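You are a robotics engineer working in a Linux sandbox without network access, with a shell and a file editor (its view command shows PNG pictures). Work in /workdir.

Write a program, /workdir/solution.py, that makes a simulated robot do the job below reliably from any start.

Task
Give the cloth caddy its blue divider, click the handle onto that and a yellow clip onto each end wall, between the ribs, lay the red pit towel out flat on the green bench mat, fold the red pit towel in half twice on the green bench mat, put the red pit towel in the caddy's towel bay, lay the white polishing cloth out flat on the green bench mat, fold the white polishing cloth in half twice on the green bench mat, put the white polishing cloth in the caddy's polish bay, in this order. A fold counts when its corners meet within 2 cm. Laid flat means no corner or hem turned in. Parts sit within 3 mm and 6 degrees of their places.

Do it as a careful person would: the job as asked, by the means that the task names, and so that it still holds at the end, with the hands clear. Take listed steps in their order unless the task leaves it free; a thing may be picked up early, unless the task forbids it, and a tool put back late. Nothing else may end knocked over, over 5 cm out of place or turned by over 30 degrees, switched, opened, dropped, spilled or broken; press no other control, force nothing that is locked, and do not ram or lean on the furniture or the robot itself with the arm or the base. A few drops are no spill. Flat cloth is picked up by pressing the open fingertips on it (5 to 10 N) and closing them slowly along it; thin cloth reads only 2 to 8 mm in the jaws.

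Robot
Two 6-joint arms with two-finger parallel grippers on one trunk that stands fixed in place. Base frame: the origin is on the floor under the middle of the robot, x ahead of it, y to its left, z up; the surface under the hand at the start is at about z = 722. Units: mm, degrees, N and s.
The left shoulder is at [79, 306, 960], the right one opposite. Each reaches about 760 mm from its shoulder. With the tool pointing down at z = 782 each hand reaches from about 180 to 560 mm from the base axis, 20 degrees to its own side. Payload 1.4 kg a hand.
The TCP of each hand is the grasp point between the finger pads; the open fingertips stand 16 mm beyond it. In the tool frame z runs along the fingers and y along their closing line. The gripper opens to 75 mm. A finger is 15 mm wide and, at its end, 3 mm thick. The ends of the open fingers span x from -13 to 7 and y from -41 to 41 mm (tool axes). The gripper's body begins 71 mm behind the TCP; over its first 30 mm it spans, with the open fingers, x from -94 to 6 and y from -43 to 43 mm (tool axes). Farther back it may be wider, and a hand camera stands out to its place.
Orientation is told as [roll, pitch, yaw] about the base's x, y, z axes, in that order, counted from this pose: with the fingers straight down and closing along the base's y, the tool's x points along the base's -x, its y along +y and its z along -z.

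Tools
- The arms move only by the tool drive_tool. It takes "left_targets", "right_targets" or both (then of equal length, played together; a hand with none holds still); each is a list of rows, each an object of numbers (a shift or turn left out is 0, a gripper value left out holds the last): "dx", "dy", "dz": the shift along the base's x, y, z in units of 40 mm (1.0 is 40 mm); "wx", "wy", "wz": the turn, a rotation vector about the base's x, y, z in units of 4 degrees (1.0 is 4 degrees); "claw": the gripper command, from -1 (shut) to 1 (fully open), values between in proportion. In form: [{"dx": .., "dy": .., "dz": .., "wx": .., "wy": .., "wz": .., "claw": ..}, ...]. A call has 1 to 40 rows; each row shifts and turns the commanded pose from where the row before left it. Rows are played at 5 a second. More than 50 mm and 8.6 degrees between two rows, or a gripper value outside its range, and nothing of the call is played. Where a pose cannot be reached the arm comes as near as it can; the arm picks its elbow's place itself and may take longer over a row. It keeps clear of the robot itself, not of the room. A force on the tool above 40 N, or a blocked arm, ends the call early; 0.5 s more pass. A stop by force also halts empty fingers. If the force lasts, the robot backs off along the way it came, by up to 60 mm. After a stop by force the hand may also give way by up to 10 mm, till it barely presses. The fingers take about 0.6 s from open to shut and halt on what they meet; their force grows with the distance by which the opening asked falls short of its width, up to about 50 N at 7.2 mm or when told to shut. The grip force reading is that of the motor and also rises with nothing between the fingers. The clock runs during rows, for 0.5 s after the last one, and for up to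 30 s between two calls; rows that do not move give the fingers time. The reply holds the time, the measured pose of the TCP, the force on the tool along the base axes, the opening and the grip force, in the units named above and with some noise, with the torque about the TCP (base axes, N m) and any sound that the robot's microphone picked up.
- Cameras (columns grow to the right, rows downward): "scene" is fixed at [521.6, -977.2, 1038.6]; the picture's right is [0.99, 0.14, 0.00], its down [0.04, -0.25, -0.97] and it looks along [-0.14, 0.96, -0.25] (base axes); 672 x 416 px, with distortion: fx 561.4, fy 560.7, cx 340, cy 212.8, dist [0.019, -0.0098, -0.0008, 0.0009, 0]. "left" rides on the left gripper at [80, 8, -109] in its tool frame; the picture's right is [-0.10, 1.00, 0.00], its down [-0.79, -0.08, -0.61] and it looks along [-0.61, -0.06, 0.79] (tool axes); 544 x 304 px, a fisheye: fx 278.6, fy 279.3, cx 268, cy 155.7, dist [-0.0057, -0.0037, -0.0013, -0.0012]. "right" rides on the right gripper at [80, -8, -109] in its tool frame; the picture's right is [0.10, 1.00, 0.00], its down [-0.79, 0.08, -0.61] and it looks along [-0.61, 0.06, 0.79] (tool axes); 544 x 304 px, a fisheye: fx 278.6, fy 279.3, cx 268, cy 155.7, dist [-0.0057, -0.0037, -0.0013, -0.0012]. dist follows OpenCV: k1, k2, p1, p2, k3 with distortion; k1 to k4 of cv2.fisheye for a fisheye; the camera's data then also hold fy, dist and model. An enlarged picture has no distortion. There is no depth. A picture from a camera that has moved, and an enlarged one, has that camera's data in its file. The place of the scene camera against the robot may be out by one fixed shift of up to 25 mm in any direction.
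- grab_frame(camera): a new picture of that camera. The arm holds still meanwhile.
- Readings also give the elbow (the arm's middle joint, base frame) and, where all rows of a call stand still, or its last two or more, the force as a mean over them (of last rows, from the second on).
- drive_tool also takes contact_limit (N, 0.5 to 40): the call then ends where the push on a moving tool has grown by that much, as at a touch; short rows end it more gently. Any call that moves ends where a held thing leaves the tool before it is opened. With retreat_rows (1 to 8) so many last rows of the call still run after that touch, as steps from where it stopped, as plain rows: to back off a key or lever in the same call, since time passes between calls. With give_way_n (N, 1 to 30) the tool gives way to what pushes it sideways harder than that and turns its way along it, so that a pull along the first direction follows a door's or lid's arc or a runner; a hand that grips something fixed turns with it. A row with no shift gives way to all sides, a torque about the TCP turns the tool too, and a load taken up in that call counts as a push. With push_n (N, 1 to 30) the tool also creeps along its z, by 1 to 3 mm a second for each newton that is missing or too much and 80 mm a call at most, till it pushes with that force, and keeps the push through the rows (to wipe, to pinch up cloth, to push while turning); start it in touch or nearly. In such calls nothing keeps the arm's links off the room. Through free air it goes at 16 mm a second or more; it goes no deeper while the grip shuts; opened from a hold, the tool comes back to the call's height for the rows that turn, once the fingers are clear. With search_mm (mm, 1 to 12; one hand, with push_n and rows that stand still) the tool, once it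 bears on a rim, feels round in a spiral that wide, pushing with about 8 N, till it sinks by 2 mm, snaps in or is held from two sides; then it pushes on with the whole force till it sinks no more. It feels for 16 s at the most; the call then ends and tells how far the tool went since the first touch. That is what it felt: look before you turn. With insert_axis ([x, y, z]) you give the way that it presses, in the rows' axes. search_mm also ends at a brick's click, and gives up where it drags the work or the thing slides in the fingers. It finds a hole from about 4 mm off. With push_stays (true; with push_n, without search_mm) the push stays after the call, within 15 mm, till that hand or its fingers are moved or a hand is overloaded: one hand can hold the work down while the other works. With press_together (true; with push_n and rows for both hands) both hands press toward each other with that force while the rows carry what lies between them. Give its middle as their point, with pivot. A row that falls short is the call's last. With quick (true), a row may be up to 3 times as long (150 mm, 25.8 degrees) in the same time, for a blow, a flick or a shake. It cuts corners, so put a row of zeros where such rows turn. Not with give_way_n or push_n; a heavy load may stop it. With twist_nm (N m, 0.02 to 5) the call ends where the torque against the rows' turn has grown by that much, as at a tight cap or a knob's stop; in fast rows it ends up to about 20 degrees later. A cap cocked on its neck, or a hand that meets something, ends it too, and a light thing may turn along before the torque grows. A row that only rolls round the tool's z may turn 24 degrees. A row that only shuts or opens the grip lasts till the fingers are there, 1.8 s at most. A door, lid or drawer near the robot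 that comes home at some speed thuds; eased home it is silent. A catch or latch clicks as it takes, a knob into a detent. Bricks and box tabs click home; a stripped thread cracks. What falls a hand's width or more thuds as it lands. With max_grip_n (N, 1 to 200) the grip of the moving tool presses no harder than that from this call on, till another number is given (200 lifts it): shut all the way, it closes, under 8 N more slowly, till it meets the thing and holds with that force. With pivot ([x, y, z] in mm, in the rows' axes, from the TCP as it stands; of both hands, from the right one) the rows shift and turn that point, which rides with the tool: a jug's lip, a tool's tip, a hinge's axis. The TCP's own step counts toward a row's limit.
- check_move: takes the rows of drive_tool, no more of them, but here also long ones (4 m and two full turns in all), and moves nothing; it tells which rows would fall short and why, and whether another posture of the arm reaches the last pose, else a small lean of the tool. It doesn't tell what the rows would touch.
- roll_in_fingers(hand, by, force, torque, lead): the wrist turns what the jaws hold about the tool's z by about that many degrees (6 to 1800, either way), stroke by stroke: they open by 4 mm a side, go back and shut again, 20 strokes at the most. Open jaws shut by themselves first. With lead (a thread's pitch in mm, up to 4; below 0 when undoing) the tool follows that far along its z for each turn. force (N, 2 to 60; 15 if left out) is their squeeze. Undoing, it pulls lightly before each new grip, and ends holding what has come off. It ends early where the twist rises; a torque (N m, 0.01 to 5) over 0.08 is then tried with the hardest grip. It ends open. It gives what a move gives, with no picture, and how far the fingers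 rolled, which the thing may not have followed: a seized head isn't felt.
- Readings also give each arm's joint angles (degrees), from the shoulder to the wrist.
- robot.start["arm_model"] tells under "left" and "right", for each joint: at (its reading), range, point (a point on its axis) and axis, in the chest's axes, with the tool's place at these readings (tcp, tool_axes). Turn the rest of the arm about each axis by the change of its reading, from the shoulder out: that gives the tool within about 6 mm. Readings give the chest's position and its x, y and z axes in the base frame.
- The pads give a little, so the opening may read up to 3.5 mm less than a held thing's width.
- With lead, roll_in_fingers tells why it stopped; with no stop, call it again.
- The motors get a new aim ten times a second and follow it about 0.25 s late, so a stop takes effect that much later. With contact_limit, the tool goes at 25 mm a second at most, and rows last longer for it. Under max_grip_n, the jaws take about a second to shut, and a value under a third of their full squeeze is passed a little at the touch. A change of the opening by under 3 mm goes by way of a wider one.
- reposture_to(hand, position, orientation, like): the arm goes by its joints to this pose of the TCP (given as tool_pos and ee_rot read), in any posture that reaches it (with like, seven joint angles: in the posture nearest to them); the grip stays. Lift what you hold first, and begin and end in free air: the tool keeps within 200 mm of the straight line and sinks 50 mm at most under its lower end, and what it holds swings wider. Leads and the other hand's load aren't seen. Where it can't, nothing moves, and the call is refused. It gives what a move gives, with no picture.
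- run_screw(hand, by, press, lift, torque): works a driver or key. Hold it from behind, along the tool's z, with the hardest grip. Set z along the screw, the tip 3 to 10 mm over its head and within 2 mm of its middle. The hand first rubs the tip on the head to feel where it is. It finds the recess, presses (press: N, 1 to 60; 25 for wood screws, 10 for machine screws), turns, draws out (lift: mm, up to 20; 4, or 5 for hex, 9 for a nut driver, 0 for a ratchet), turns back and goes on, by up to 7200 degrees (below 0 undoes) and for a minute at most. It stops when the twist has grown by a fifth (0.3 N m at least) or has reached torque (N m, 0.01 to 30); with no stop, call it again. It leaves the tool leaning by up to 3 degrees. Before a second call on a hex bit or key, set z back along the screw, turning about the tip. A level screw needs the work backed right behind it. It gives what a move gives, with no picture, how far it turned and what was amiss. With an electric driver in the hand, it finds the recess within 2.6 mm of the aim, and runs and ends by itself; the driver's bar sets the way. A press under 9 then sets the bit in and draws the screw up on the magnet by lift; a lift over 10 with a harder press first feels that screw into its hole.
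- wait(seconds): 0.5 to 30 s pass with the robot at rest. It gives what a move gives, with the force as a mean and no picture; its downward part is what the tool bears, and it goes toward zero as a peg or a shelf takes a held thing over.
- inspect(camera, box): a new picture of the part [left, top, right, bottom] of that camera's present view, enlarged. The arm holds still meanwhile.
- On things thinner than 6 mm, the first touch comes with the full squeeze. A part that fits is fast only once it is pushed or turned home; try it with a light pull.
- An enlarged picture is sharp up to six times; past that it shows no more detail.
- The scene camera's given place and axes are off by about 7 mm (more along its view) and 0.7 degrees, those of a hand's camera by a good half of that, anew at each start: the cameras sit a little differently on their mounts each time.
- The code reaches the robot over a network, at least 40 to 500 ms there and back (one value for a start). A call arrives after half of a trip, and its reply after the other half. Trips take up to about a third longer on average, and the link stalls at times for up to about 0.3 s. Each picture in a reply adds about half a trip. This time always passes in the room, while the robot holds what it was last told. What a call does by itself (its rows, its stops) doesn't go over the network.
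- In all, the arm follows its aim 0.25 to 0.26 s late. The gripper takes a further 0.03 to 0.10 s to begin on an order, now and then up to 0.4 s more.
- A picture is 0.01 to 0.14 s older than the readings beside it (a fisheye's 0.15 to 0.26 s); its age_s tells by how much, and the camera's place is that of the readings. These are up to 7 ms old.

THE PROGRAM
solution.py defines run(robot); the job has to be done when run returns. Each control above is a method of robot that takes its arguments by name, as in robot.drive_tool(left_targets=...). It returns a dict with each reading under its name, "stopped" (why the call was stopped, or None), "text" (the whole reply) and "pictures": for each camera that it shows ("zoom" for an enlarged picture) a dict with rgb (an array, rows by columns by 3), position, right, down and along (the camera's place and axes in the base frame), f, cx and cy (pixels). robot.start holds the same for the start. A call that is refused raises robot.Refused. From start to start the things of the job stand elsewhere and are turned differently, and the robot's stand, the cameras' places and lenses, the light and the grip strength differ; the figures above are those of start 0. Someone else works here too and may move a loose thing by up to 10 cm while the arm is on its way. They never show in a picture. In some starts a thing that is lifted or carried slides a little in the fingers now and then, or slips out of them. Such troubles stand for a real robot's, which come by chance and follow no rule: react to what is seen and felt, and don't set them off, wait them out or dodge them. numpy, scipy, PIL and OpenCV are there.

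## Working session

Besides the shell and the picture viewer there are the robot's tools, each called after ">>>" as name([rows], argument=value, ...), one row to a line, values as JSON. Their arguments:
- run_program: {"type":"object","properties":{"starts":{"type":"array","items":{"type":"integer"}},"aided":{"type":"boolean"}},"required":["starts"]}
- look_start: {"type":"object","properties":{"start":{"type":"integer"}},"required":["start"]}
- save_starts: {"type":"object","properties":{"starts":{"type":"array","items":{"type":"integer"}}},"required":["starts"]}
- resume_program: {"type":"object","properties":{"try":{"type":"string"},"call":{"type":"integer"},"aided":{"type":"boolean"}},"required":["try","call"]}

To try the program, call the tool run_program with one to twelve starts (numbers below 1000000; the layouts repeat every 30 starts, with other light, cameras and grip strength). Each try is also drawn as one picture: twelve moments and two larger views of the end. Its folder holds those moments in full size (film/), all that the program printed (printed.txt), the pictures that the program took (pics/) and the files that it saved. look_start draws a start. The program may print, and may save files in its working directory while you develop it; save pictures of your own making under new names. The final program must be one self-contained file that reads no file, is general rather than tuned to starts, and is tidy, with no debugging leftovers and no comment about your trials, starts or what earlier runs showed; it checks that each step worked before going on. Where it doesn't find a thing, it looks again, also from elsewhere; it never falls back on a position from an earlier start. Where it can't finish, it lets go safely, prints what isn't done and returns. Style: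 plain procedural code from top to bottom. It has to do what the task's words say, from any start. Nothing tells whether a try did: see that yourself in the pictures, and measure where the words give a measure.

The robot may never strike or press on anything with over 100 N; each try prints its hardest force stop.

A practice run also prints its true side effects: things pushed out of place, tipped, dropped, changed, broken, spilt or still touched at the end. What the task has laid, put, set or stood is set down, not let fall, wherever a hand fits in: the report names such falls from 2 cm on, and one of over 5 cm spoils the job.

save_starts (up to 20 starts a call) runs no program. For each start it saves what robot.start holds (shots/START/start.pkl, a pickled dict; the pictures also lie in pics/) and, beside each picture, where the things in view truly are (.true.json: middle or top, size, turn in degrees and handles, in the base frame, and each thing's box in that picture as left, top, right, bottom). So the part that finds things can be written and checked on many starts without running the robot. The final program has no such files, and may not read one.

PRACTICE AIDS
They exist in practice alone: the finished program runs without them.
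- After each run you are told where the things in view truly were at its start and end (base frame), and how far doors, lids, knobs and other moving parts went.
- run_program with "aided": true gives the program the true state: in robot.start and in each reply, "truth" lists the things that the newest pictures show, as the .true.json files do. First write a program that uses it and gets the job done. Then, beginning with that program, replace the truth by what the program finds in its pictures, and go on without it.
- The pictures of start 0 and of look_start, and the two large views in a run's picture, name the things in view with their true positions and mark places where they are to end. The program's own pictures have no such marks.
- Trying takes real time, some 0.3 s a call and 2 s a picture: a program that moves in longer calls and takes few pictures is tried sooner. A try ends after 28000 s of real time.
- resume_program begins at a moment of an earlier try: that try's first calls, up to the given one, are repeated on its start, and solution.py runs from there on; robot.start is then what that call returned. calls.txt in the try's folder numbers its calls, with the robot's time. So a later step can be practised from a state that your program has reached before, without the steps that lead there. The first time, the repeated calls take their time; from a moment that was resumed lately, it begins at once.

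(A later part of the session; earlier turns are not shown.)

```bash
cd /workdir; cat src/d_cloth.py
```

```text
# ---------------------------------------------------------------- seeing cloth

CELL = 1.5  # the size of a pixel in a cloth's map
EAST, NORTH = np.array([1.0, 0.0, 0.0]), np.array([0.0, 1.0, 0.0])
V = dict(gap=40, force=9, fold='drape', fold2='drape', roll=50, iron=3, first='hem', square=3)


def on_mat(x, y, height=0.0):
    return place(frame('mat'), [x, y, MAT_TOP + height])


def cloth_evidence(view, cloth, grid):
    """Above zero where the line of sight to a point of a grid meets the cloth."""
    evidence = sample(tint(view, cloth['colour']), project(view, grid))
    behind = sight_crossing(view, grid, TABLE)
    evidence[local(frame('mat'), behind)[..., 0] < -MAT[0] / 2 - 28] = -1
    evidence[over_caddy(view, grid, RIM, 9) | over_caddy(view, grid, TABLE, 7)] = -1
    if cloth['colour'] == 'white':
        evidence[sample(np.float32(cover(view, place(S['holder'][0], box_corners(S['holder'][1])))), project(view, grid)) > 0] = -1
    return evidence


def map_cloth(view, cloth, centre):
    """The cloth as a view shows it from above: its outline, its area and each point's depth inside it. None if it isn't there."""
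    grid = ground(at_height(centre, MAT_TOP + 2), 330, CELL)
    evidence = cloth_evidence(view, cloth, grid)
    wood = np.uint8((sample(tint(view, 'wood'), project(view, grid)) > 0) | (sample(tint(view, 'green'), project(view, grid)) > 0))
    wood = cv2.morphologyEx(wood, cv2.MORPH_OPEN, np.ones((7, 7)))
    if not wood.any():
        return None
    bench = cv2.fillConvexPoly(np.zeros_like(wood), cv2.convexHull(cv2.findNonZero(wood)), 1)
    mask = cv2.morphologyEx(np.uint8(evidence > 0) * bench, cv2.MORPH_OPEN, cv2.getStructuringElement(cv2.MORPH_CROSS, (3, 3)))
    contours = cv2.findContours(cv2.morphologyEx(mask, cv2.MORPH_CLOSE, np.ones((5, 5))), cv2.RETR_EXTERNAL, cv2.CHAIN_APPROX_NONE)[0]
    contour = max(contours, key=cv2.contourArea, default=None)
    if contour is None or cv2.contourArea(contour) * CELL ** 2 < 0.1 * cloth['side'] ** 2:
        return None
    mask = cv2.drawContours(np.zeros_like(mask), [contour], 0, 1, -1)
    outline = grid[contour[::-1, 0, 1], contour[::-1, 0, 0]]
    outline = (np.roll(outline, 1, 0) + 2 * outline + np.roll(outline, -1, 0)) / 4
    run = np.r_[0, np.cumsum(length(np.diff(outline, axis=0)))]
    outline = np.column_stack([np.interp(np.arange(run[-1]), run, axis) for axis in outline.T])
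    unseen = cv2.dilate(np.uint8(np.isnan(evidence)), np.ones((5, 5)))
    return {'grid': grid, 'depth': cv2.distanceTransform(mask, cv2.DIST_L2, 5) * CELL, 'outline': outline, 'view': view,
            'middle': grid[mask > 0].mean(0), 'open': mask.sum() * (CELL / cloth['side']) ** 2, 'whole': (unseen & mask).sum() < 12}


def depth_at(shape, points):
    cells = np.clip(((points - shape['grid'][0, 0])[..., :2] / CELL).round().astype(int), 0, len(shape['grid']) - 1)
    return shape['depth'][cells[..., 1], cells[..., 0]]


def see_cloth(cloth, near=None):
    """Maps the cloth from above with the right camera, searching the bench for it if need be."""
    plan_together({'left': reach('left', at_height(goal('left')[0], max(goal('left')[0][2] - 16, CLEAR)))})
    travel('left', reach('left', np.array([300.0, 120.0, 900.0])))
    for centre in [on_mat(0, 0) if near is None else near, on_mat(70, -250), on_mat(0, 0), on_mat(230, -120), on_mat(-60, -280)]:
        shape = None
        for height in (380, 420, 460):
            travel('right', sight_pose('right', centre, height, slant=0.04), 75)
            view = look('right', BELOW)
            loosen('mat', 0.5)
            locate(view, 7, ('mat',), 0.4)
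            shape = map_cloth(view, cloth, centre)
            if not shape or shape['whole'] and length((shape['middle'] - centre) * FLAT) < 110:
                break
            centre = at_height(shape['middle'], MAT_TOP)
        if shape:
            note_shape(cloth, shape)
            return shape
    raise RuntimeError(f"the {cloth['name']} was not found")


def bends(outline, reach):
    """By how much the outline turns at each point, judged over a length to either side."""
    before, after = outline - np.roll(outline, reach, 0), np.roll(outline, -reach, 0) - outline
    return wrap(bearing(after.T) - bearing(before.T))


def cloth_tips(shape):
    """The outline's points, each with how much it looks like one of the cloth's own corners, from 0 to 1."""
    outline = shape['outline']
    near, far = bends(outline, 8), bends(outline, 26)
    strength, found = near + far, []
    for index in np.argsort(-strength):
        if strength[index] < 65 or len(found) == 8:
            break
        if all(abs(wrap(index - tip['index'], len(outline))) > 24 for tip in found):
            likeness = np.exp(-((far[index] - 88) / 28) ** 2 - (min(near[index] - 72, 0) / 30) ** 2)
            found.append({'index': index, 'point': outline[index], 'likeness': likeness,
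                          'inward': unit(outline[index - 26] + outline[(index + 26) % len(outline)] - 2 * outline[index])})
    return found


def four_sides(shape):
    """The corners of the four-sided figure that best follows the outline, and how far the outline strays from it.

    The corners run: far left, near left, near right, far right."""
    outline = shape['outline']
    corners = np.c_[cv2.boxPoints(cv2.minAreaRect(np.float32(outline[:, :2]))), [MAT_TOP] * 4]
    corners = corners[np.argsort(bearing((corners - corners.mean(0)).T))]
    corners = max((np.roll(corners, shift, 0) for shift in range(4)), key=lambda order: unit(order[0] - order[1])[0])
    for _ in range(3):
        ways = np.roll(corners, -1, 0) - corners
        across = np.cross(unit(ways)[:, None], outline - corners[:, None])[..., 2]
        along = ((outline - corners[:, None]) * ways[:, None]).sum(2) / length(ways)[:, None] ** 2
        lines = []
        for side in range(4):
            points = outline[(np.abs(across).argmin(0) == side) & (np.abs(along[side] - 0.5) < 0.42), :2]
            if len(points) < 10:
                return corners, np.inf
            dx, dy, x, y = cv2.fitLine(np.float32(points), cv2.DIST_HUBER, 0, 0.01, 0.01)[:, 0]
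            lines.append([dy, -dx, dx * y - dy * x])
        crossings = np.cross(np.roll(lines, 1, 0), lines).astype(float)
        if np.abs(crossings[:, 2]).min() < 0.5:
            return corners, np.inf
        corners = np.c_[crossings[:, :2] / crossings[:, 2:], [MAT_TOP] * 4]
    blunt = length((outline - corners[:, None]) * FLAT).min(1).max()
    return corners, max(np.abs(across).min(0).max(), 0.7 * blunt)


def sides_of(corners):
    return length(np.roll(corners, -1, 0) - corners)


# ---------------------------------------------------------------- holding cloth

def arm_balls(hand, pose):
    """Balls (x, y, z, radius) that fill the hand and the forearm."""
    balls = np.array([[0, 0, 2, 22], [-18, 0, -38, 38], [-44, 0, -92, 58], [-44, 0, -166, 52], [89, 0, -121, 25], [45, 0, -117, 16]], float)
    balls[:, :3] = place(pose, balls[:, :3])
    swing, shoulder, elbow = np.radians(inverse(hand, pose)[:3])
    out = np.array([np.cos(swing), np.sin(swing), 0])
    start = arm_base(hand) + 20 * out + UPPER_ARM * (out * np.sin(shoulder) + UP * np.cos(shoulder))
    way = out * np.sin(shoulder + elbow - ELBOW_BEND) + UP * np.cos(shoulder + elbow - ELBOW_BEND)
    return np.vstack([balls] + [np.r_[start + share * FOREARM * way, 42] for share in (0.25, 0.5, 0.75, 1)])


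def arms_apart(left, right):
    return (length(left[:, None, :3] - right[:, :3]) - left[:, 3:] - right[:, 3]).min()


def obstacles():
    return caddy_walls() + fitted_parts() + [S['holder']]


def touches(hand, point, heading, gap):
    """The ways to set the open fingertips down at a point with the jaws across a heading, each with its cost."""
    shape, boxes, found = hand_points(hand, gap), obstacles(), []
    shape = shape[shape[:, 2] < 5]
    for way in (heading, heading + 180):
        for tilt in (0, 10, 18, 25, 31, 36, 41, 45, 49, 52):
            pose = aim(point, way, tilt)
            if reserve(hand, pose) > -3:
                cost = tilt / 20 + awkwardness(hand, pose, shape, boxes) / 3
                if cost < 8:
                    found.append({'hand': hand, 'point': point, 'pose': pose, 'gap': gap, 'cost': cost, 'inward': np.zeros(3),
                                  'balls': arm_balls(hand, pose)})
    return found


def pinch_point(shape, target, heading, gap, margin):
    """The point nearest to a target at which both open fingertips stand on the cloth, or None."""
    points = ground(at_height(target, MAT_TOP), 57, CELL).reshape(-1, 3)
    across = yaw(heading)[:, 1] * (gap / 2 + 1.5)
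    points = points[np.minimum(depth_at(shape, points + across), depth_at(shape, points - across)) >= margin]
    return points[length(points - target).argmin()] if len(points) else None


def tip_pinches(hand, shape, tip, gap, margin=8):
    """The ways for a hand to pinch up a tip of the cloth, the cheapest first."""
    found = []
    for heading in range(0, 180, 12):
        point = pinch_point(shape, tip['point'], heading, gap, margin)
        for pinch in [] if point is None else touches(hand, point, heading, gap):
            across = pinch['pose'][1][:, 1]
            found.append(dict(pinch, tip=tip, cost=pinch['cost'] + length(point - tip['point']) / 15,
                              inward=across * np.clip(2 * across @ tip['inward'], -1, 1)))
    return sorted(found, key=lambda pinch: pinch['cost'])


def best_pair(lefts, rights):
    """The cheapest pinch for each hand such that the arms stay apart, and their cost."""
    best = np.inf, None
    for left in sorted(lefts, key=lambda pinch: pinch['cost'])[:25]:
        for right in sorted(rights, key=lambda pinch: pinch['cost'])[:60]:
            cost = left['cost'] + right['cost']
            if cost < best[0]:
                cost += max(0, 35 - arms_apart(left['balls'], right['balls'])) ** 2 / 60
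                best = min(best, (cost, [left, right]), key=lambda pair: pair[0])
    return best


def shifted(pose, shift):
    return pose[0] + shift, pose[1]


def has_cloth(hand):
    return 0.7 < opening(hand) < 40


def pinch_up(pinches):
    """Presses the open fingertips on the cloth, closes them along it and lifts a little. Tells whether every hand has cloth."""
    for pinch in pinches[::-1]:
        travel(pinch['hand'], raised(pinch['pose'], 22), pinch['gap'])
        if len(pinches) == 2 and pinch['hand'] == 'right':
            pause('left', max(0, len(S['queue']['right']) - 12))
    plan_together({pinch['hand']: raised(pinch['pose'], 6) for pinch in pinches}, step=7)
    play()
    todo = [dict(pinch, pose=shifted(pinch['pose'], 0.6 * (pinch['point'] - tips(pinch['hand'])).clip(-6, 6) * FLAT)) for pinch in pinches]
    for extra in (0, 1):
        for pinch in todo:
            hand, gap = pinch['hand'], min(75, pinch['gap'] + 12 * extra)
            pose = shifted(pinch['pose'], 10 * extra * pinch['inward'])
            if extra:
                plan(hand, raised(pose, 14), gap, rows=3)
            plan(hand, pose, step=5)
            plan(hand, rows=3, push=-(V['force'] + 3 * extra) * UP)
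            plan(hand, shifted(pose, pinch['inward'] * gap / 2), 0, rows=7)
            pause(hand, 2)
        play()
        note_pinch('shut', todo)
        for pinch in todo:
            plan(pinch['hand'], rows=2, push=np.zeros(3))
            plan(pinch['hand'], raised(goal(pinch['hand']), 16), rows=2)
        play()
        note_pinch('lifted', todo)
        todo = [pinch for pinch in todo if not has_cloth(pinch['hand'])]
        if not todo:
            return True
    drop_cloth([pinch['hand'] for pinch in pinches])
    return False


def drop_cloth(hands, gap=30, away=np.zeros(3)):
    """Opens hands that hold cloth close over the bench, and lifts them away."""
    for hand in hands:
        pause(hand, 1)
        plan(hand, claw=gap, rows=2)
        pause(hand, 1)
    for shift, step in ((away + 22 * UP, 14), (50 * UP, 30)):
        carry_cloth({hand: (place(goal(hand), TIP) + shift, goal(hand)[1]) for hand in hands}, step)
    play()


def carry_cloth(ends, step=35):
    """Queues straight moves of the fingertips to points; each hand takes up the given rotation as nearly as it can."""
    starts = {hand: (place(goal(hand), TIP), goal(hand)[1]) for hand in ends}
    swings = {hand: turn_vector(leaning(hand, *ends[hand])[1] @ starts[hand][1].T) for hand in ends}
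    count = int(max(max(length(ends[hand][0] - starts[hand][0]) / step, length(swings[hand]) / 6) for hand in ends)) + 1
    for share in np.arange(1, count + 1) / count:
        plan_together({hand: leaning(hand, start[0] + share * (ends[hand][0] - start[0]), turn(share * swings[hand]) @ start[1])
                       for hand, start in starts.items()}, step=48)


def upright(rotation):
    """The rotation with its lean taken out."""
    return turn(unit(np.cross(rotation[:, 2], -UP)) * np.degrees(np.arccos(np.clip(-rotation[2, 2], -1, 1)))) @ rotation


def lay(ends, way, drop, drag=35, turned=None):
    """Queues laying cloth that hangs by a drop along a way, so that the fingertips end as given (point, rotation)."""
    for back, height, share, step in ((drop + drag + 12, drop + 18, 0, 35), (drop + drag + 12, drop + 14, 0, 2), (drop + drag - 50, drop - 22, 0, 22),
                                      (drag + 25, 42, 0.8, 26), (0, 0, 1, 18)):
        carry_cloth({hand: (at_height(point - way * back, max(MAT_TOP + height, point[2])), turn(share * np.array((turned or {}).get(hand, [0, 0, 0]))) @ rotation)
                     for hand, (point, rotation) in ends.items()}, step)


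def smooth_out(pinches):
    """Undoes pinches that have been brought just over their places: the fingers open along the cloth and stroke it flat."""
    for pinch in pinches:
        hand, pose = pinch['hand'], pinch['pose']
        plan(hand, shifted(pose, pinch['inward'] * pinch['gap'] / 2), rows=3)
        plan(hand, rows=1, push=-V['iron'] * UP)
        plan(hand, pose, pinch['gap'], rows=5)
        plan(hand, shifted(pose, -5 * pinch['inward']), pinch['gap'] + 10, rows=2)
        pause(hand, 1)
        plan(hand, raised(goal(hand), 4), rows=1, push=np.zeros(3))
        plan(hand, raised(goal(hand), 40), rows=2)
    play()


def moved_pinch(pinch, motion):
    """The pinch that stands on the cloth as a given one does, once the cloth has made a motion; None if out of reach."""
    point, across = place(motion, pinch['point']), motion[1] @ pinch['pose'][1][:, 1]
    found = [dict(touch, cost=touch['cost'] + abs(off) / 8, inward=yaw(off) @ motion[1] @ pinch['inward'])
             for off in range(-60, 61, 12) for touch in touches(pinch['hand'], point, bearing(across) - 90 + off, pinch['gap'])
             if touch['pose'][1][:, 1] @ across > 0]
    return min(found, key=lambda touch: touch['cost'], default=None)


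# ---------------------------------------------------------------- laying cloth out flat

def hang_length(cloth):
    """How far the cloth hangs below the right hand's fingertips, as the left camera sees it against the bench."""
    top = place(goal('right'), TIP)
    travel('left', reach('left', at_height(top, 900) - 190 * unit((top - arm_base('left')) * FLAT), 45), 75)
    view = look('left', AHEAD)
    across = unit(np.cross(top - view['camera'][0], UP))
    grid = top + np.arange(-110, 111, 2.0)[:, None] * across - np.arange(120, 356, 2.0)[:, None, None] * UP
    rows = np.nonzero((cloth_evidence(view, cloth, grid) > 0).sum(1) > 3)[0]
    note_hang(cloth, top, 120 + 2 * rows.max() if len(rows) else 0)
    return 120.0 + 2 * rows.max() if len(rows) else cloth['side']


def drag_out(cloth, shape, attempt):
    """Lifts the cloth by one place with the right hand and trails it out across the mat. Its corners hang lowest and land first."""
    tips_seen = cloth_tips(shape)
    if attempt == 0 and V['first'] == 'hem':
        near = shape['outline'][length(shape['outline'] - on_mat(-330, -230)).argsort()[:90]].mean(0)
        tips_seen = [{'point': near, 'inward': unit(shape['middle'] - near), 'likeness': 2}] + tips_seen
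    options = [(pinch['cost'] - 6 * tip['likeness'] - length(tip['point'] - shape['middle']) / 50, pinch)
               for tip in tips_seen for pinch in tip_pinches('right', shape, tip, V['gap'] + 6, 9)[:1]]
    if not options:
        raise RuntimeError(f"the {cloth['name']} lies out of reach")
    pinch = min(options, key=lambda option: option[0])[1]
    if not pinch_up([pinch]):
        return
    way = frame('mat')[1] @ yaw(-15)[:, 0]
    rotation = yaw(wrap(bearing(way) - bearing(shape['middle'] - pinch['point']), 180)) @ upright(pinch['pose'][1])
    carry_cloth({'right': (at_height((pinch['point'] + shape['middle']) / 2, MAT_TOP + 250), upright(pinch['pose'][1]))})
    carry_cloth({'right': (on_mat(-20, 0, 365), rotation)})
    pause('right', 3)
    drop = hang_length(cloth)
    lay({'right': (on_mat(-120, 45, 30) + way * drop, rotation)}, way, drop)
    drop_cloth(['right'], 40, 15 * way)


def choose_corners(cloth, shape):
    """The pinches on two tips that are likeliest to be the ends of one hem, and how sure that is."""
    tips_seen = cloth_tips(shape)
    note_tips(cloth, tips_seen)
    ways = {hand: [tip_pinches(hand, shape, tip, V['gap']) for tip in tips_seen] for hand in SIDE}
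    best = -np.inf, None, 0
    for left, lefts in zip(tips_seen, ways['left']):
        for right, rights in zip(tips_seen, ways['right']):
            line = left['point'] - right['point']
            if length(line) < 95 or abs(wrap(bearing(line) - 105)) > 100:
                continue
            cost, pinches = best_pair(*([dict(pinch, cost=pinch['cost'] + V['square'] * abs(pinch['pose'][1][:, 1] @ unit(line))) for pinch in found]
                                        for found in (lefts, rights)))
            share = length(line) / cloth['side']
            sure = left['likeness'] * right['likeness'] * np.exp(-((share - 0.97) / 0.15) ** 2)
            merit = left['likeness'] + right['likeness'] + 1.5 * sure + 2 * min(share, 2 - share) - cost / 12 + note_pair(left, right)
            if cost < 22 and merit > best[0]:
                best = merit, pinches, sure
    return best


def stretch(cloth, middle, rotations, width, widest):
    """Draws the hands apart until the cloth between them is taut. Gives their distance then."""
    across = frame('mat')[1][:, 1]
    for _ in range(9):
        width = min(width + 28, widest)
        carry_cloth({hand: (middle + SIDE[hand] * across * width / 2, rotations[hand]) for hand in SIDE}, 9)
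        play()
        apart = length(tips('left') - tips('right'))
        note('stretch', width, apart, opening('left'), opening('right'))
        if apart < width - 11 or width == widest:
            break
    return apart


def spread(cloth, shape, pinches, sure):
    """Lifts the cloth by two tips, stretches it between the hands and lays it down on the mat."""
    if not pinch_up(pinches):
        return
    left, right = (pinch['tip']['point'] for pinch in pinches)
    ahead, across = frame('mat')[1][:, 0], frame('mat')[1][:, 1]
    swing = yaw(bearing(across) - bearing(left - right))
    rotations = {pinch['hand']: swing @ upright(pinch['pose'][1]) for pinch in pinches}
    width, inset = length(tips('left') - tips('right')), length(left - right) - length(tips('left') - tips('right'))
    toward = np.clip(shape['middle'] - (left + right) / 2, -50, 50) * FLAT
    carry_cloth({pinch['hand']: (place(goal(pinch['hand']), TIP) + toward + 140 * UP, upright(pinch['pose'][1])) for pinch in pinches})
    middle = on_mat(-30, 8, 310)
    carry_cloth({hand: (middle + SIDE[hand] * across * (width - 8) / 2, rotations[hand]) for hand in SIDE})
    width = stretch(cloth, middle, rotations, width - 8, cloth['side'] + 25) - 3
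    body = (pinches[0]['tip']['inward'] + pinches[1]['tip']['inward']) @ swing.T @ ahead
    is_hem = abs(width + inset - cloth['side']) < 22 and all(has_cloth(hand) for hand in SIDE)
    way = -ahead if is_hem and body > 0 else ahead
    note('spread', width, inset, 'body', body, 'hem', is_hem, 'sure', sure)
    note_cloth(cloth, 'hanging')
    hem = on_mat(0, 8) + way * cloth['side'] / 2 - 10 * ahead
    placed = [moved_pinch(pinch, (hem + SIDE[pinch['hand']] * across * (width + inset + 3) / 2 - swing @ at_height(pinch['tip']['point'], MAT_TOP), swing))
              for pinch in pinches]
    if is_hem and all(placed):
        ends = {pinch['hand']: (pinch['point'] + pinch['inward'] * pinch['gap'] / 2 + 12 * UP, upright(pinch['pose'][1])) for pinch in placed}
        lay(ends, way, cloth['side'] - 30, turned={pinch['hand']: turn_vector(pinch['pose'][1] @ upright(pinch['pose'][1]).T) for pinch in placed})
        smooth_out(placed)
    else:
        lay({hand: (on_mat(0, 8, 35) + way * 95 + SIDE[hand] * across * min(width, 250) / 2, rotations[hand]) for hand in SIDE}, way, cloth['side'] - 30, 25)
        drop_cloth(list(SIDE), 36, 12 * way)


def lies_flat(cloth, shape):
    corners, stray = four_sides(shape)
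    on_the_mat = (np.abs(local(frame('mat'), corners)[:, :2]) < MAT[:2] / 2 + 4).all()
    return stray < 9 and (np.abs(sides_of(corners) / cloth['side'] - 1) < 0.055).all() and on_the_mat


def lay_flat(cloth):
    """Works on the cloth until it lies open and flat on the mat. Gives its map."""
    for attempt in range(V.get('tries', 12)):
        shape = see_cloth(cloth, on_mat(70, -250) if attempt == 0 else None)
        if lies_flat(cloth, shape):
            return shape
        merit, pinches, sure = choose_corners(cloth, shape)
        note('choice', attempt, merit, sure, S['reply']['time_s'])
        if merit > 1.2:
            spread(cloth, shape, pinches, sure)
        else:
            drag_out(cloth, shape, attempt)
    raise RuntimeError(f"the {cloth['name']} would not lie flat")


# ---------------------------------------------------------------- folding and stowing

def line_pinches(hand, point, line, gap, slack=24):
    """The ways to pinch up a ridge along a line, the cheapest first."""
    found = [dict(touch, cost=touch['cost'] + (off / 12) ** 2) for off in range(-slack, slack + 1, 6) for touch in touches(hand, point, bearing(line) + off, gap)]
    return sorted(found, key=lambda pinch: pinch['cost'])


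def rolled_over(hand, point, rotation, way, most):
    """The turn, as large as there is room for, that makes a hand at a point lie back along the way it came."""
    shape = hand_points(hand, 24)
    for angle in np.arange(most, -1, -5.0):
        swing = unit(np.cross(UP, way)) * angle
        if clearance(place(leaning(hand, point, turn(swing) @ rotation), shape[shape[:, 2] < 5]), obstacles()) > 7:
            return swing
    return np.zeros(3)


def fold_by_ridge(cloth, pinches, swing, end, way):
    """Pinches up the fold's line, lifts it till the halves hang together and lays them down with the fold at an end point."""
    if not pinch_up(pinches):
        return
    middle, drop = np.mean([pinch['point'] for pinch in pinches], 0), cloth['side'] / 2 - 15
    carry_cloth({pinch['hand']: (pinch['point'] + (drop + 22) * UP, pinch['pose'][1]) for pinch in pinches}, 20)
    play()
    note_cloth(cloth, 'draped')
    ends = {pinch['hand']: (end + swing @ (pinch['point'] - middle) + 13 * UP, swing @ upright(pinch['pose'][1])) for pinch in pinches}
    lay(ends, way, drop, 20, {hand: rolled_over(hand, *ends[hand], way, V['roll']) for hand in ends})
    drop_cloth(list(ends), 24, 25 * way)


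def fold_by_hem(cloth, pinches, start, way):
    """Pinches up a hem and carries it over the fold's line, which passes through a point."""
    if not pinch_up(pinches):
        return
    held = {pinch['hand']: (pinch['point'] + pinch['inward'] * pinch['gap'] / 2, upright(pinch['pose'][1])) for pinch in pinches}
    radii = {hand: (start - held[hand][0]) @ way for hand in held}
    swings = {hand: rolled_over(hand, held[hand][0] + 2 * radii[hand] * way + 13 * UP, held[hand][1], way, 60) for hand in held}
    for angle in np.radians([30, 60, 90, 120, 150, 180]):
        carry_cloth({hand: (point + radii[hand] * (1 - np.cos(angle)) * way + (13 + 0.75 * radii[hand] * np.sin(angle)) * UP,
                            turn(swings[hand] * min(1, angle / 2.6)) @ rotation) for hand, (point, rotation) in held.items()}, 20)
    drop_cloth(list(held), 24, 40 * way)


def first_fold(cloth, shape):
    corners, _ = four_sides(shape)
    left, right = (corners[0] + corners[1]) / 2, (corners[2] + corners[3]) / 2
    line = unit(left - right)
    if V['fold'] == 'drape':
        _, pinches = best_pair(line_pinches('left', left - 16 * line, line, V['gap']), line_pinches('right', right + 16 * line, line, V['gap']))
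        if not pinches:
            raise RuntimeError('no fold pinch')
        fold_by_ridge(cloth, pinches, yaw(bearing(frame('mat')[1][:, 1]) - bearing(line)), on_mat(-70, 5), -frame('mat')[1][:, 0])
    else:
        way = np.cross(UP, line)
        ways = [sorted([dict(pinch, cost=pinch['cost'] + 6 * abs(pinch['pose'][1][:, 1] @ (way if V['fold'] == 'along' else line))) for pinch in
                        tip_pinches(hand, shape, {'point': corner, 'inward': unit(corners.mean(0) - corner)}, V['gap'] - 6, 6)], key=lambda pinch: pinch['cost'])
                for hand, corner in (('left', corners[0]), ('right', corners[3]))]
        _, pinches = best_pair(*ways)
        if not pinches:
            raise RuntimeError('no fold pinch')
        fold_by_hem(cloth, pinches, corners.mean(0), way)


def second_fold(cloth, shape):
    corners, _ = four_sides(shape)
    way = unit(corners[0] + corners[1] - corners[2] - corners[3])
    line = np.cross(way, UP)
    if V['fold2'] == 'drape':
        pinches = line_pinches('right', corners.mean(0) - V.get('bias', 0) * line, line, V['gap'] + 15, 0)[:1]
        fold_by_ridge(cloth, pinches, np.eye(3), on_mat(-20, 50), way)
    else:
        pinches = line_pinches('right', (corners[2] + corners[3]) / 2 + way * (V['gap'] / 2 - 6), line, V['gap'], 0)[:1]
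        fold_by_hem(cloth, [dict(pinches[0], inward=way)], corners.mean(0), way)
    return way


def stow(cloth, shape, way):
    """Pinches the folded cloth by its last fold, which faces along a way, and lays it into its bay."""
    corners, _ = four_sides(shape)
    middles = (corners + np.roll(corners, -1, 0)) / 2
    index = np.argmax(middles @ way)
    way = unit(middles[index] - middles[index - 2])
    drop, bay = length(middles[index] - middles[index - 2]) - 28, place(frame('caddy'), [BAY[cloth['bay']], 0, FLOOR + 22])
    options = []
    for hand in SIDE:
        body = hand_points(hand, 36)
        for pinch in line_pinches(hand, middles[index] - V.get('stow', 20) * way, np.cross(way, UP), 56, 12)[:6]:
            for onward in frame('caddy')[1][:, :2].T:
                for sign in (-1, 1):
                    rotation = yaw(bearing(sign * onward) - bearing(way)) @ upright(pinch['pose'][1])
                    end = bay + sign * onward * (drop - 28) / 2
                    pose = leaning(hand, end, rotation)
                    off = turn_vector(pose[1] @ rotation.T)
                    cost = pinch['cost'] + awkwardness(hand, pose, body, obstacles()) / 3 + abs(off[2]) / 3 + abs(off @ onward) / 6 + length(off) / 20
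                    options.append((cost, pinch, end, rotation, sign * onward))
    cost, pinch, end, rotation, onward = min(options, key=lambda option: option[0])
    hand = pinch['hand']
    note('stow', hand, cost, onward)
    change_to(hand)
    if not pinch_up([dict(pinch, inward=-0.5 * way)]):
        return
    carry_cloth({hand: (corners.mean(0) + (drop + 10) * UP, pinch['pose'][1])}, 20)
    carry_cloth({hand: (corners.mean(0) + (drop + 105) * UP, pinch['pose'][1])})
    carry_cloth({hand: (at_height(bay - onward * 45, MAT_TOP + drop + 105), rotation)}, 28)
    pause(hand, 3)
    play()
    note_cloth(cloth, 'over bay')
    carry_cloth({hand: (at_height(bay - onward * 52, FLOOR + drop + 4), rotation)}, 16)
    carry_cloth({hand: (at_height(bay - onward * 12, FLOOR + drop - 18), rotation)}, 14)
    carry_cloth({hand: (end, turn(rolled_over(hand, end, rotation, onward, 40)) @ rotation)}, 14)
    drop_cloth([hand], 34)
```

```bash
cd /workdir; cat src/b_vision.py
```

```text
# ---------------------------------------------------------------- pictures

WIDE, AHEAD, BELOW, FINGERS = [60, 0, 484, 200], [90, 0, 454, 200], [90, 0, 454, 60], [170, 60, 370, 260]
MAT_TOP, FLOOR, RIM = TABLE + 2, TABLE + 4, TABLE + 44
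MAT, CADDY, LABEL = np.array([320.0, 330.0, 2.0]), np.array([358.0, 178.0, 43.6]), np.array([42.0, 120.0, 0.0])


def finger_points(gap, side, margin=0.0):
    """Points on one finger, in the tool frame."""
    points = []
    for z in np.r_[16 + margin, 12:-36:-4, -45, -57, -66]:
        thickness = np.interp(-z, [-16, 13, 57], [3, 6, 24])
        for x in np.linspace(7 + margin, -6 - margin - (16 - z), 6):
            points += [[x, side * (gap / 2 + y), z] for y in (-margin, thickness / 2, thickness + margin)]
    return np.array(points)


def box_corners(size, centre=(0, 0, 0)):
    return np.array([[x, y, z] for x in (-0.5, 0.5) for y in (-0.5, 0.5) for z in (-0.5, 0.5)]) * size + centre


def project(view, points):
    seen = local(view['camera'], points)
    return seen[..., :2] / np.maximum(seen[..., 2:], 1) * view['f'] + view['centre']


def cover(view, points):
    """The pixels that a convex body covers."""
    mask = np.zeros(view['rgb'].shape[:2], np.uint8)
    cv2.fillConvexPoly(mask, cv2.convexHull(np.clip(project(view, points), -9999, 9999).round().astype(np.int32)), 1)
    return mask > 0


def camera_mount(hand, errors):
    return S['mount'][hand][0] + errors[6:9], turn(errors[9:12]) @ S['mount'][hand][1]


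def camera_pose(view, errors):
    return compose(true_pose(view['hand'], view['read'], errors), camera_mount(view['hand'], errors))


def picture_pose(picture):
    u, _, v = np.linalg.svd(np.column_stack([picture['right'], picture['down'], picture['along']]))
    return np.array(picture['position'], float), u @ v


def look(hand, box=AHEAD):
    """Takes an undistorted picture with a hand's camera."""
    if S['queue'][hand]:
        pause(hand, 1)
    play()
    picture = S['robot'].inspect(camera=hand, box=box)['pictures']['zoom']
    view = {'hand': hand, 'rgb': np.asarray(picture['rgb'], np.float32), 'f': picture['f'],
            'centre': np.array([picture['cx'], picture['cy']]) - 0.4,
            'read': compose(picture_pose(picture), invert(S['mount'][hand]))}
    view['camera'] = camera_pose(view, errors_of(hand))
    view['tool'] = true_pose(hand, view['read'], errors_of(hand))
    view['hidden'] = cover(view, place(view['tool'], box_corners([100, 130, 40], [-42, 0, -82])))
    for side in (-1, 1):
        view['hidden'] |= cover(view, place(view['tool'], finger_points(opening(hand), side, 1.2)))
    return view


def blanked(view, boxes):
    """A copy of a view in which what some boxes cover counts as hidden."""
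    hidden = view['hidden'].copy()
    for pose, size in boxes:
        corners = place(pose, box_corners(size + 3))
        if local(view['camera'], corners)[:, 2].min() > 10:
            hidden |= cover(view, corners)
    return dict(view, hidden=hidden)


def paler(hue, among):
    """Above zero where a hue is much weaker than in the pixels that show it clearly."""
    clear = hue[among & (hue > 0.26)]
    return (np.median(clear) if len(clear) > 500 else 0.45) - 0.2 - hue


def tint(view, name):
    """A picture that is above zero on things of one colour, with NaN where the hand is in the way."""
    red, green, blue = view['rgb'].transpose(2, 0, 1)
    light = (red + green + blue) / 3 + 10
    around = cv2.blur(light, (61, 61))
    value = {'green': lambda: np.minimum(green - red - 0.15 * light, green - blue) / around,
             'not green': lambda: np.minimum(0.2 - (green - red) / light, 0.2),
             'grey': lambda: 1.5 * (0.12 * light - green + blue) / around,
             'dark': lambda: 0.6 - 0.8 * light / around,
             'black': lambda: np.log(60 / light),
             'wood': lambda: np.minimum(red - green, green - blue - 0.18 * light) / around,
             'yellow': lambda: np.minimum(np.minimum(green - 0.4 * red - 0.6 * blue - 0.27 * light, 2 * red - 1.7 * green) / light, 0.2),
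             'blue': lambda: np.minimum(np.minimum(green - red - 0.4 * light, 2 * blue - 1.9 * green) / light, 0.25),
             'red': lambda: (red - 1.5 * green + 0.5 * blue - 0.3 * light) / around,
             'white': lambda: np.min([paler((green - red) / light, green > blue), paler((red - blue) / light, green > 0.7 * red), light / 70 - 1], 0)}[name]()
    value[view['hidden']] = np.nan
    return value


def sample(image, pixels):
    pixels = pixels.astype(np.float32)
    return cv2.remap(image, pixels[..., 0], pixels[..., 1], cv2.INTER_LINEAR, borderValue=(np.nan,) * 3)


def ground(centre, radius, step):
    """A level square grid of points; rows run along y and columns along x."""
    x, y = np.meshgrid(*[np.arange(-radius, radius + step / 2, step)] * 2)
    return np.dstack([x, y, 0 * x]) + centre


def find_rectangle(evidence, grid, size, border):
    """The pose of the rectangle that best holds positive evidence with negative evidence around it, and its score."""
    step = grid[0, 1, 0] - grid[0, 0, 0]
    patch = ground(np.zeros(3), step * int((length(size[:2]) / 2 + border) / step + 1), step)
    evidence = np.nan_to_num(evidence).astype(np.float32)
    best = None, -1.0
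    for angle in np.arange(-90, 90, 3 if size[0] > 100 else 6):
        beyond = (np.abs(patch @ yaw(angle))[..., :2] - size[:2] / 2).max(axis=2)
        inside, ring = beyond < 0, (beyond >= 0) & (beyond < border)
        score = cv2.filter2D(evidence, -1, np.float32(0.6 * inside / inside.sum() - 0.4 * ring / ring.sum()), borderType=cv2.BORDER_CONSTANT)
        _, top, _, (column, row) = cv2.minMaxLoc(score)
        if top > best[1]:
            best = (grid[row, column], yaw(angle)), top
    return best


def box_edges(size, centre, margin, spacing, top_only=False):
    """Points along a box's edges: for each its place and the normals of the two faces that meet there."""
    axes, edges = np.eye(3), []
    for along, first, second in ((1, 0, 2), (0, 1, 2)) + (() if top_only else ((2, 0, 1),)):
        half = size[along] / 2 - margin
        for one in (-axes[first], axes[first]):
            for other in ((UP,) if top_only else (-axes[second], axes[second])):
                for offset in np.linspace(-half, half, int(2 * half / spacing) + 1):
                    edges.append([centre + (one + other) * size / 2 + offset * axes[along], one, other])
    return np.array(edges)


def placed_edges(pose, edges):
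    edges = edges @ pose[1].T
    edges[:, 0] += pose[0]
    return edges


def find_edges(view, image, edges, span, outermost=False):
    """Looks across each edge for the steepest outward fall of the image. Gives which were found, where, and the normals."""
    pixels = project(view, edges[:, 0])
    normals = unit(project(view, edges[:, 0] + np.cross(edges[:, 1], edges[:, 2])) - pixels)[:, ::-1] * [1, -1]
    normals *= np.sign(((project(view, edges[:, 0] + edges[:, 1]) - pixels) * normals).sum(1))[:, None]
    offsets = np.arange(-span - 2, span + 2.1, 0.5)
    profile = sample(image, pixels[:, None] + normals[:, None] * offsets[:, None])
    fall = np.nan_to_num(profile[:, :-4] - profile[:, 4:])
    border = np.nancumsum(np.clip(10 * profile, -0.5, 1), axis=1).argmax(1)
    if outermost:
        fall[np.abs(offsets[2:-2] - offsets[border, None]) > 4] = 0
    peak, each = fall[:, 1:-1].argmax(1) + 1, np.arange(len(edges))
    before, top, after = fall[each, peak - 1], fall[each, peak], fall[each, peak + 1]
    offset = offsets[peak + 2] + 0.25 * (before - after) / np.minimum(before - 2 * top + after, -1e-9)
    found = (top > 0.17) & (before > 0) & (after > 0) & (top >= before) & (top >= after)
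    return found, pixels + normals * offset[:, None], normals


def misfit(view, points, pixels, normals):
    """How far points project from pixels along the normals, and the gradient of that by the points' places."""
    seen = local(view['camera'], points)
    slope = np.c_[normals, -(normals * seen[:, :2]).sum(1) / seen[:, 2]] * view['f'] / seen[:, 2:]
    return ((project(view, points) - pixels) * normals).sum(1), slope @ view['camera'][1].T


def by_motion(points, gradient, pivot):
    """The gradient by a shift and a turn of all points about a pivot."""
    return np.c_[gradient, np.radians(np.cross(points - pivot, gradient))]


def weights(residual, scale):
    return 0.2 / (1 + (residual / scale) ** 2) ** 2 / scale ** 2


def narrowing(span):
    return [(width, 0.45 * width - 0.75) for width in (45, 32, 20, 12, 7, 4, 3) if width <= span]


# ---------------------------------------------------------------- the mat, the caddy and the arms' errors

def frame(name, calibration=None):
    """The pose of the mat's or the caddy's middle, at floor level."""
    x, y, angle = (S['calibration'] if calibration is None else calibration)[SLOT[name]]
    return np.array([x, y, 0.0]), yaw(angle)


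def set_frame(name, pose):
    slot = SLOT[name]
    S['calibration'][slot] = pose[0][0], pose[0][1], bearing(pose[1][:, 0])
    S['covariance'][slot, :] = S['covariance'][:, slot] = 0
    S['covariance'][slot, slot] = np.diag([400.0, 400.0, 25.0])


def fitted_parts():
    """The boxes (pose, size) of what has been put on or into the caddy."""
    return [(compose(frame('caddy'), pose), size) for pose, size in S['fitted']]


def loosen(name, distance):
    """Allows for the mat or the caddy having moved by about a distance."""
    S['covariance'][SLOT[name], SLOT[name]] += np.diag([distance, distance, distance / 3]) ** 2


LANDMARKS = [('mat', 'green', box_edges(MAT, (TABLE + 1) * UP, 15, 6, True)),
             ('caddy', 'grey', box_edges(CADDY, (TABLE + CADDY[2] / 2) * UP, 12, 6, True)),
             ('caddy', 'dark', np.vstack([box_edges(LABEL, np.array([x, 0, FLOOR + 0.6]), 3, 3, True) for x in (-69, 109)]))]


def sight_crossing(view, points, z):
    """Where the lines of sight to the points pass a height."""
    sight = view['camera'][0] - points
    return points + sight * (z - points[..., 2:]) / sight[..., 2:]


def over_caddy(view, points, z, margin):
    return (np.abs(local(frame('caddy'), sight_crossing(view, points, z))[..., :2]) < CADDY[:2] / 2 + margin).all(-1)


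def in_sight(view, colour, edges):
    if colour == 'green':
        return ~(over_caddy(view, edges[:, 0], RIM, 6) | over_caddy(view, edges[:, 0], RIM - 20, 6))
    if colour == 'grey':
        return ((view['camera'][0] - edges[:, 0]) * edges[:, 1]).sum(1) < -10
    return over_caddy(view, edges[:, 0], RIM, -9)


def locate(view, span=12, names=('caddy', 'mat'), least=0.5):
    """Fits the calibration to the edges of the mat, the caddy and its labels.

    Tells whether at least a share of the first named one's edges fit; if not, nothing is changed."""
    slot, count = SLOT[view['hand']], len(S['calibration'])
    prior = np.r_[S['calibration'], np.zeros(6)]  # the last six: what this one view is off by besides
    certainty = np.diag(np.r_[np.zeros(count), [0.5 ** -2] * 3, [0.15 ** -2] * 3])
    certainty[:count, :count] = np.linalg.inv(S['covariance'])
    camera = camera_pose(view, prior[slot])
    moves = np.c_[np.zeros((6, count)), np.eye(6)]
    for index, step in enumerate(np.eye(21) * 0.01):
        moved = camera_pose(view, prior[slot] + step)
        moves[:, slot.start + index] = np.r_[moved[0] - camera[0], turn_vector(moved[1] @ camera[1].T)] / 0.01
    held = [(compose(view['tool'], invert(carry['grip'])), carry['size']) for hand, carry in S['held'].items() if hand == view['hand']]
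    free = blanked(view, fitted_parts() + held)
    landmarks = [(name, colour, edges, tint(free, colour)) for name, colour, edges in LANDMARKS if name in names]
    state, first_guess = prior.copy(), camera
    view['camera'] = camera
    for width, scale in narrowing(span):
        matches, shown = [], dict.fromkeys(names, 8)
        for name, colour, edges, image in landmarks:
            placed = placed_edges(frame(name, state), edges)
            visible = in_sight(view, colour, placed) & np.isfinite(sample(image, project(view, placed[:, :1]))[:, 0])
            found, pixels, normals = find_edges(view, image, placed, width, colour == 'dark' and width > 4)
            found &= visible
            matches.append((name, edges[found, 0], pixels[found], normals[found]))
            shown[name] += visible.sum()
        for _ in range(3):
            normal, pull, fitting = certainty.copy(), certainty @ (state - prior), dict.fromkeys(names, 8)
            for name, points, pixels, normals in matches:
                points = place(frame(name, state), points)
                residual, gradient = misfit(view, points, pixels, normals)
                jacobian = -by_motion(points, gradient, view['camera'][0]) @ moves
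                jacobian[:, SLOT[name]] = by_motion(points, gradient, frame(name, state)[0])[:, [0, 1, 5]]
                weighted = jacobian.T * weights(residual, scale)
                normal, pull = normal + weighted @ jacobian, pull + weighted @ residual
                fitting[name] += (np.abs(residual) < 1.2).sum()
            state -= np.linalg.solve(normal, pull)
            camera = camera_pose(view, state[slot])
            view['camera'] = camera[0] + state[-6:-3], turn(state[-3:]) @ camera[1]
    fits = fitting[names[0]] >= least * shown[names[0]]
    note('locate', {name: fitting[name] / shown[name] for name in names}, (state - prior)[42:48])
    if fits:
        S['calibration'], S['covariance'] = state[:count], np.linalg.inv(normal)[:count, :count]
    else:
        view['camera'] = first_guess
    view['tool'] = compose(view['camera'], invert(camera_mount(view['hand'], errors_of(view['hand']))))
    return fits


def fingertip_pixel(view, near):
    """The topmost point of the dark finger that reaches up to about a pixel, or None."""
    left, top = np.maximum(near.astype(int) - 70, 0)
    window = cv2.GaussianBlur(view['rgb'], (0, 0), 0.8)[top:top + 170, left:left + 140]
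    vividness = window.max(2) - window.min(2) + 0.2 * window[..., 1]
    _, labels, stats, _ = cv2.connectedComponentsWithStats(np.uint8(vividness < np.percentile(vividness, [2, 65]).mean()))
    if len(stats) < 2:
        return None
    rows, columns = np.nonzero(labels == 1 + stats[1:, cv2.CC_STAT_AREA].argmax())
    return np.array([left + columns[rows < rows.min() + 4].mean(), top + rows.min() - 0.5]) if rows.min() > 1 else None


def measure_fingertips(hand):
    """Fixes the camera's place on the hand from where the open fingertips show against the mat."""
    for x, y, height in ((-40, 50, 230), (-70, 90, 200), (0, 60, 200)):
        travel(hand, sight_pose(hand, place(frame('mat'), [x, y, MAT_TOP]), height, slant=0.58), 75)
        view, slot = look(hand, FINGERS), SLOT[hand]
        ends = [[6.6, side * (opening(hand) / 2 + 0.8), 15.7] for side in (-1, 1)]
        shown = np.array([project(dict(view, camera=camera_mount(hand, errors_of(hand) + step)), ends) for step in np.eye(22, 21, -1) * 0.01])
        seen = [fingertip_pixel(view, pixel) for pixel in shown[0]]
        if any(pixel is None for pixel in seen):
            continue
        surprise, jacobian = (seen - shown[0]).ravel(), np.zeros((4, len(S['calibration'])))
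        jacobian[:, slot] = (shown[1:] - shown[0]).reshape(21, 4).T / 0.01
        weight = np.linalg.inv(jacobian @ S['covariance'] @ jacobian.T + np.eye(4) * 0.5)
        note('fingertips', surprise, surprise @ weight @ surprise)
        if surprise @ weight @ surprise < 40:
            gain = S['covariance'] @ jacobian.T @ weight
            S['calibration'], S['covariance'] = S['calibration'] + gain @ surprise, S['covariance'] - gain @ jacobian @ S['covariance']
            return
    raise RuntimeError(f'the {hand} fingertips do not show against the mat')


def find_landmark(name, views):
    """Finds the mat or the caddy in views from high above the bench."""
    size, colour = (MAT, 'green') if name == 'mat' else (CADDY, 'grey')
    grid = ground(np.array([480, 0, TABLE + size[2]]), 520, 5)
    evidence = sum(np.nan_to_num(np.sign(sample(tint(view, colour), project(view, grid)))) for view in views)
    wood = np.any([sample(tint(view, 'wood'), project(view, grid)) > 0 for view in views], axis=0)
    bench = np.zeros(wood.shape, np.uint8)
    if wood.any():
        cv2.fillConvexPoly(bench, cv2.convexHull(cv2.findNonZero(np.uint8(wood))), 1)
    pose, score = find_rectangle(np.sign(evidence) * bench, grid, size, 20)
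    if score > 0.5:
        set_frame(name, (pose[0], yaw(wrap(bearing(pose[1][:, 0]), 90 if name == 'mat' else 180))))
    return score > 0.5


def park(hand):
    travel(hand, reach(hand, np.array([270.0, 330.0 * SIDE[hand], 930.0])))


def change_to(hand):
    """Takes the other hand out of this one's way."""
    park('left' if hand == 'right' else 'right')
    play()


def sight_pose(hand, point, height, spin=0, least_tilt=0, slant=0.2):
    """A pose whose camera, at a height over a point, sees it at a slant to the fingers' direction (the tips are at 0.58)."""
    poses = []
    for tilt in range(least_tilt, 62, 2):
        rotation = yaw(outward(hand, point)) @ turn([0, -tilt, 0]) @ yaw(spin) @ DOWN
        sight = rotation @ [-slant, 0, 1]
        poses.append((point + sight * height / min(sight[2], -0.3) - rotation @ S['mount'][hand][0], rotation))
        if reserve(hand, poses[-1]) > 4:
            return poses[-1]
    return max(poses, key=lambda pose: reserve(hand, pose))


def calibrate_on(hand, name, stances, refind):
    """Looks at the mat or the caddy in each stance (height, spin, tilt), until the model fits what the camera sees."""
    fitted = 0
    for stance in stances + [(340, 25, 0), (340, -25, 0)]:
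        travel(hand, sight_pose(hand, at_height(frame(name)[0], TABLE), *stance))
        view = look(hand, WIDE)
        if refind and not fitted and not find_landmark(name, [view]):
            continue
        if locate(view, 45, (name,), 0.6):
            fitted += 1
        if fitted == len(stances):
            return
    raise RuntimeError(f'the {name} does not show as expected')


def caddy_in_place(view):
    """Fits the caddy in a view. If it is not about where it was, finds it anew from above and says so."""
    loosen('caddy', 1)
    if locate(view, 12, least=0.7):
        return True
    loosen('caddy', 4)
    if locate(view, 32, least=0.55) or locate(view, 12, least=0.35):
        return True
    calibrate_on(view['hand'], 'caddy', [(340, 0, 0)], True)
    return False


def survey():
    """Finds the mat and the caddy, and calibrates both arms and cameras on them."""
    views = []
    for x, y, tilt in ((370, 170, 9), (330, 260, 3), (430, 120, 27)):
        plan_together({hand: reach(hand, np.array([x, y * SIDE[hand], 1030.0]), tilt) for hand in SIDE}, claw=75)
        views += [look(hand, WIDE) for hand in SIDE]
        if find_landmark('mat', views) and find_landmark('caddy', views):
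            break
    else:
        raise RuntimeError('the mat and the caddy were not both found')
    park('left')
    measure_fingertips('right')
    calibrate_on('right', 'mat', [(340, 0, 0), (340, 70, 0), (340, -70, 0), (200, 0, 36)], True)
    change_to('left')
    measure_fingertips('left')
    calibrate_on('left', 'mat', [(340, 0, 0)], False)
    calibrate_on('left', 'caddy', [(340, 0, 0), (340, -70, 0), (340, 70, 0), (190, 20, 40)], True)
```

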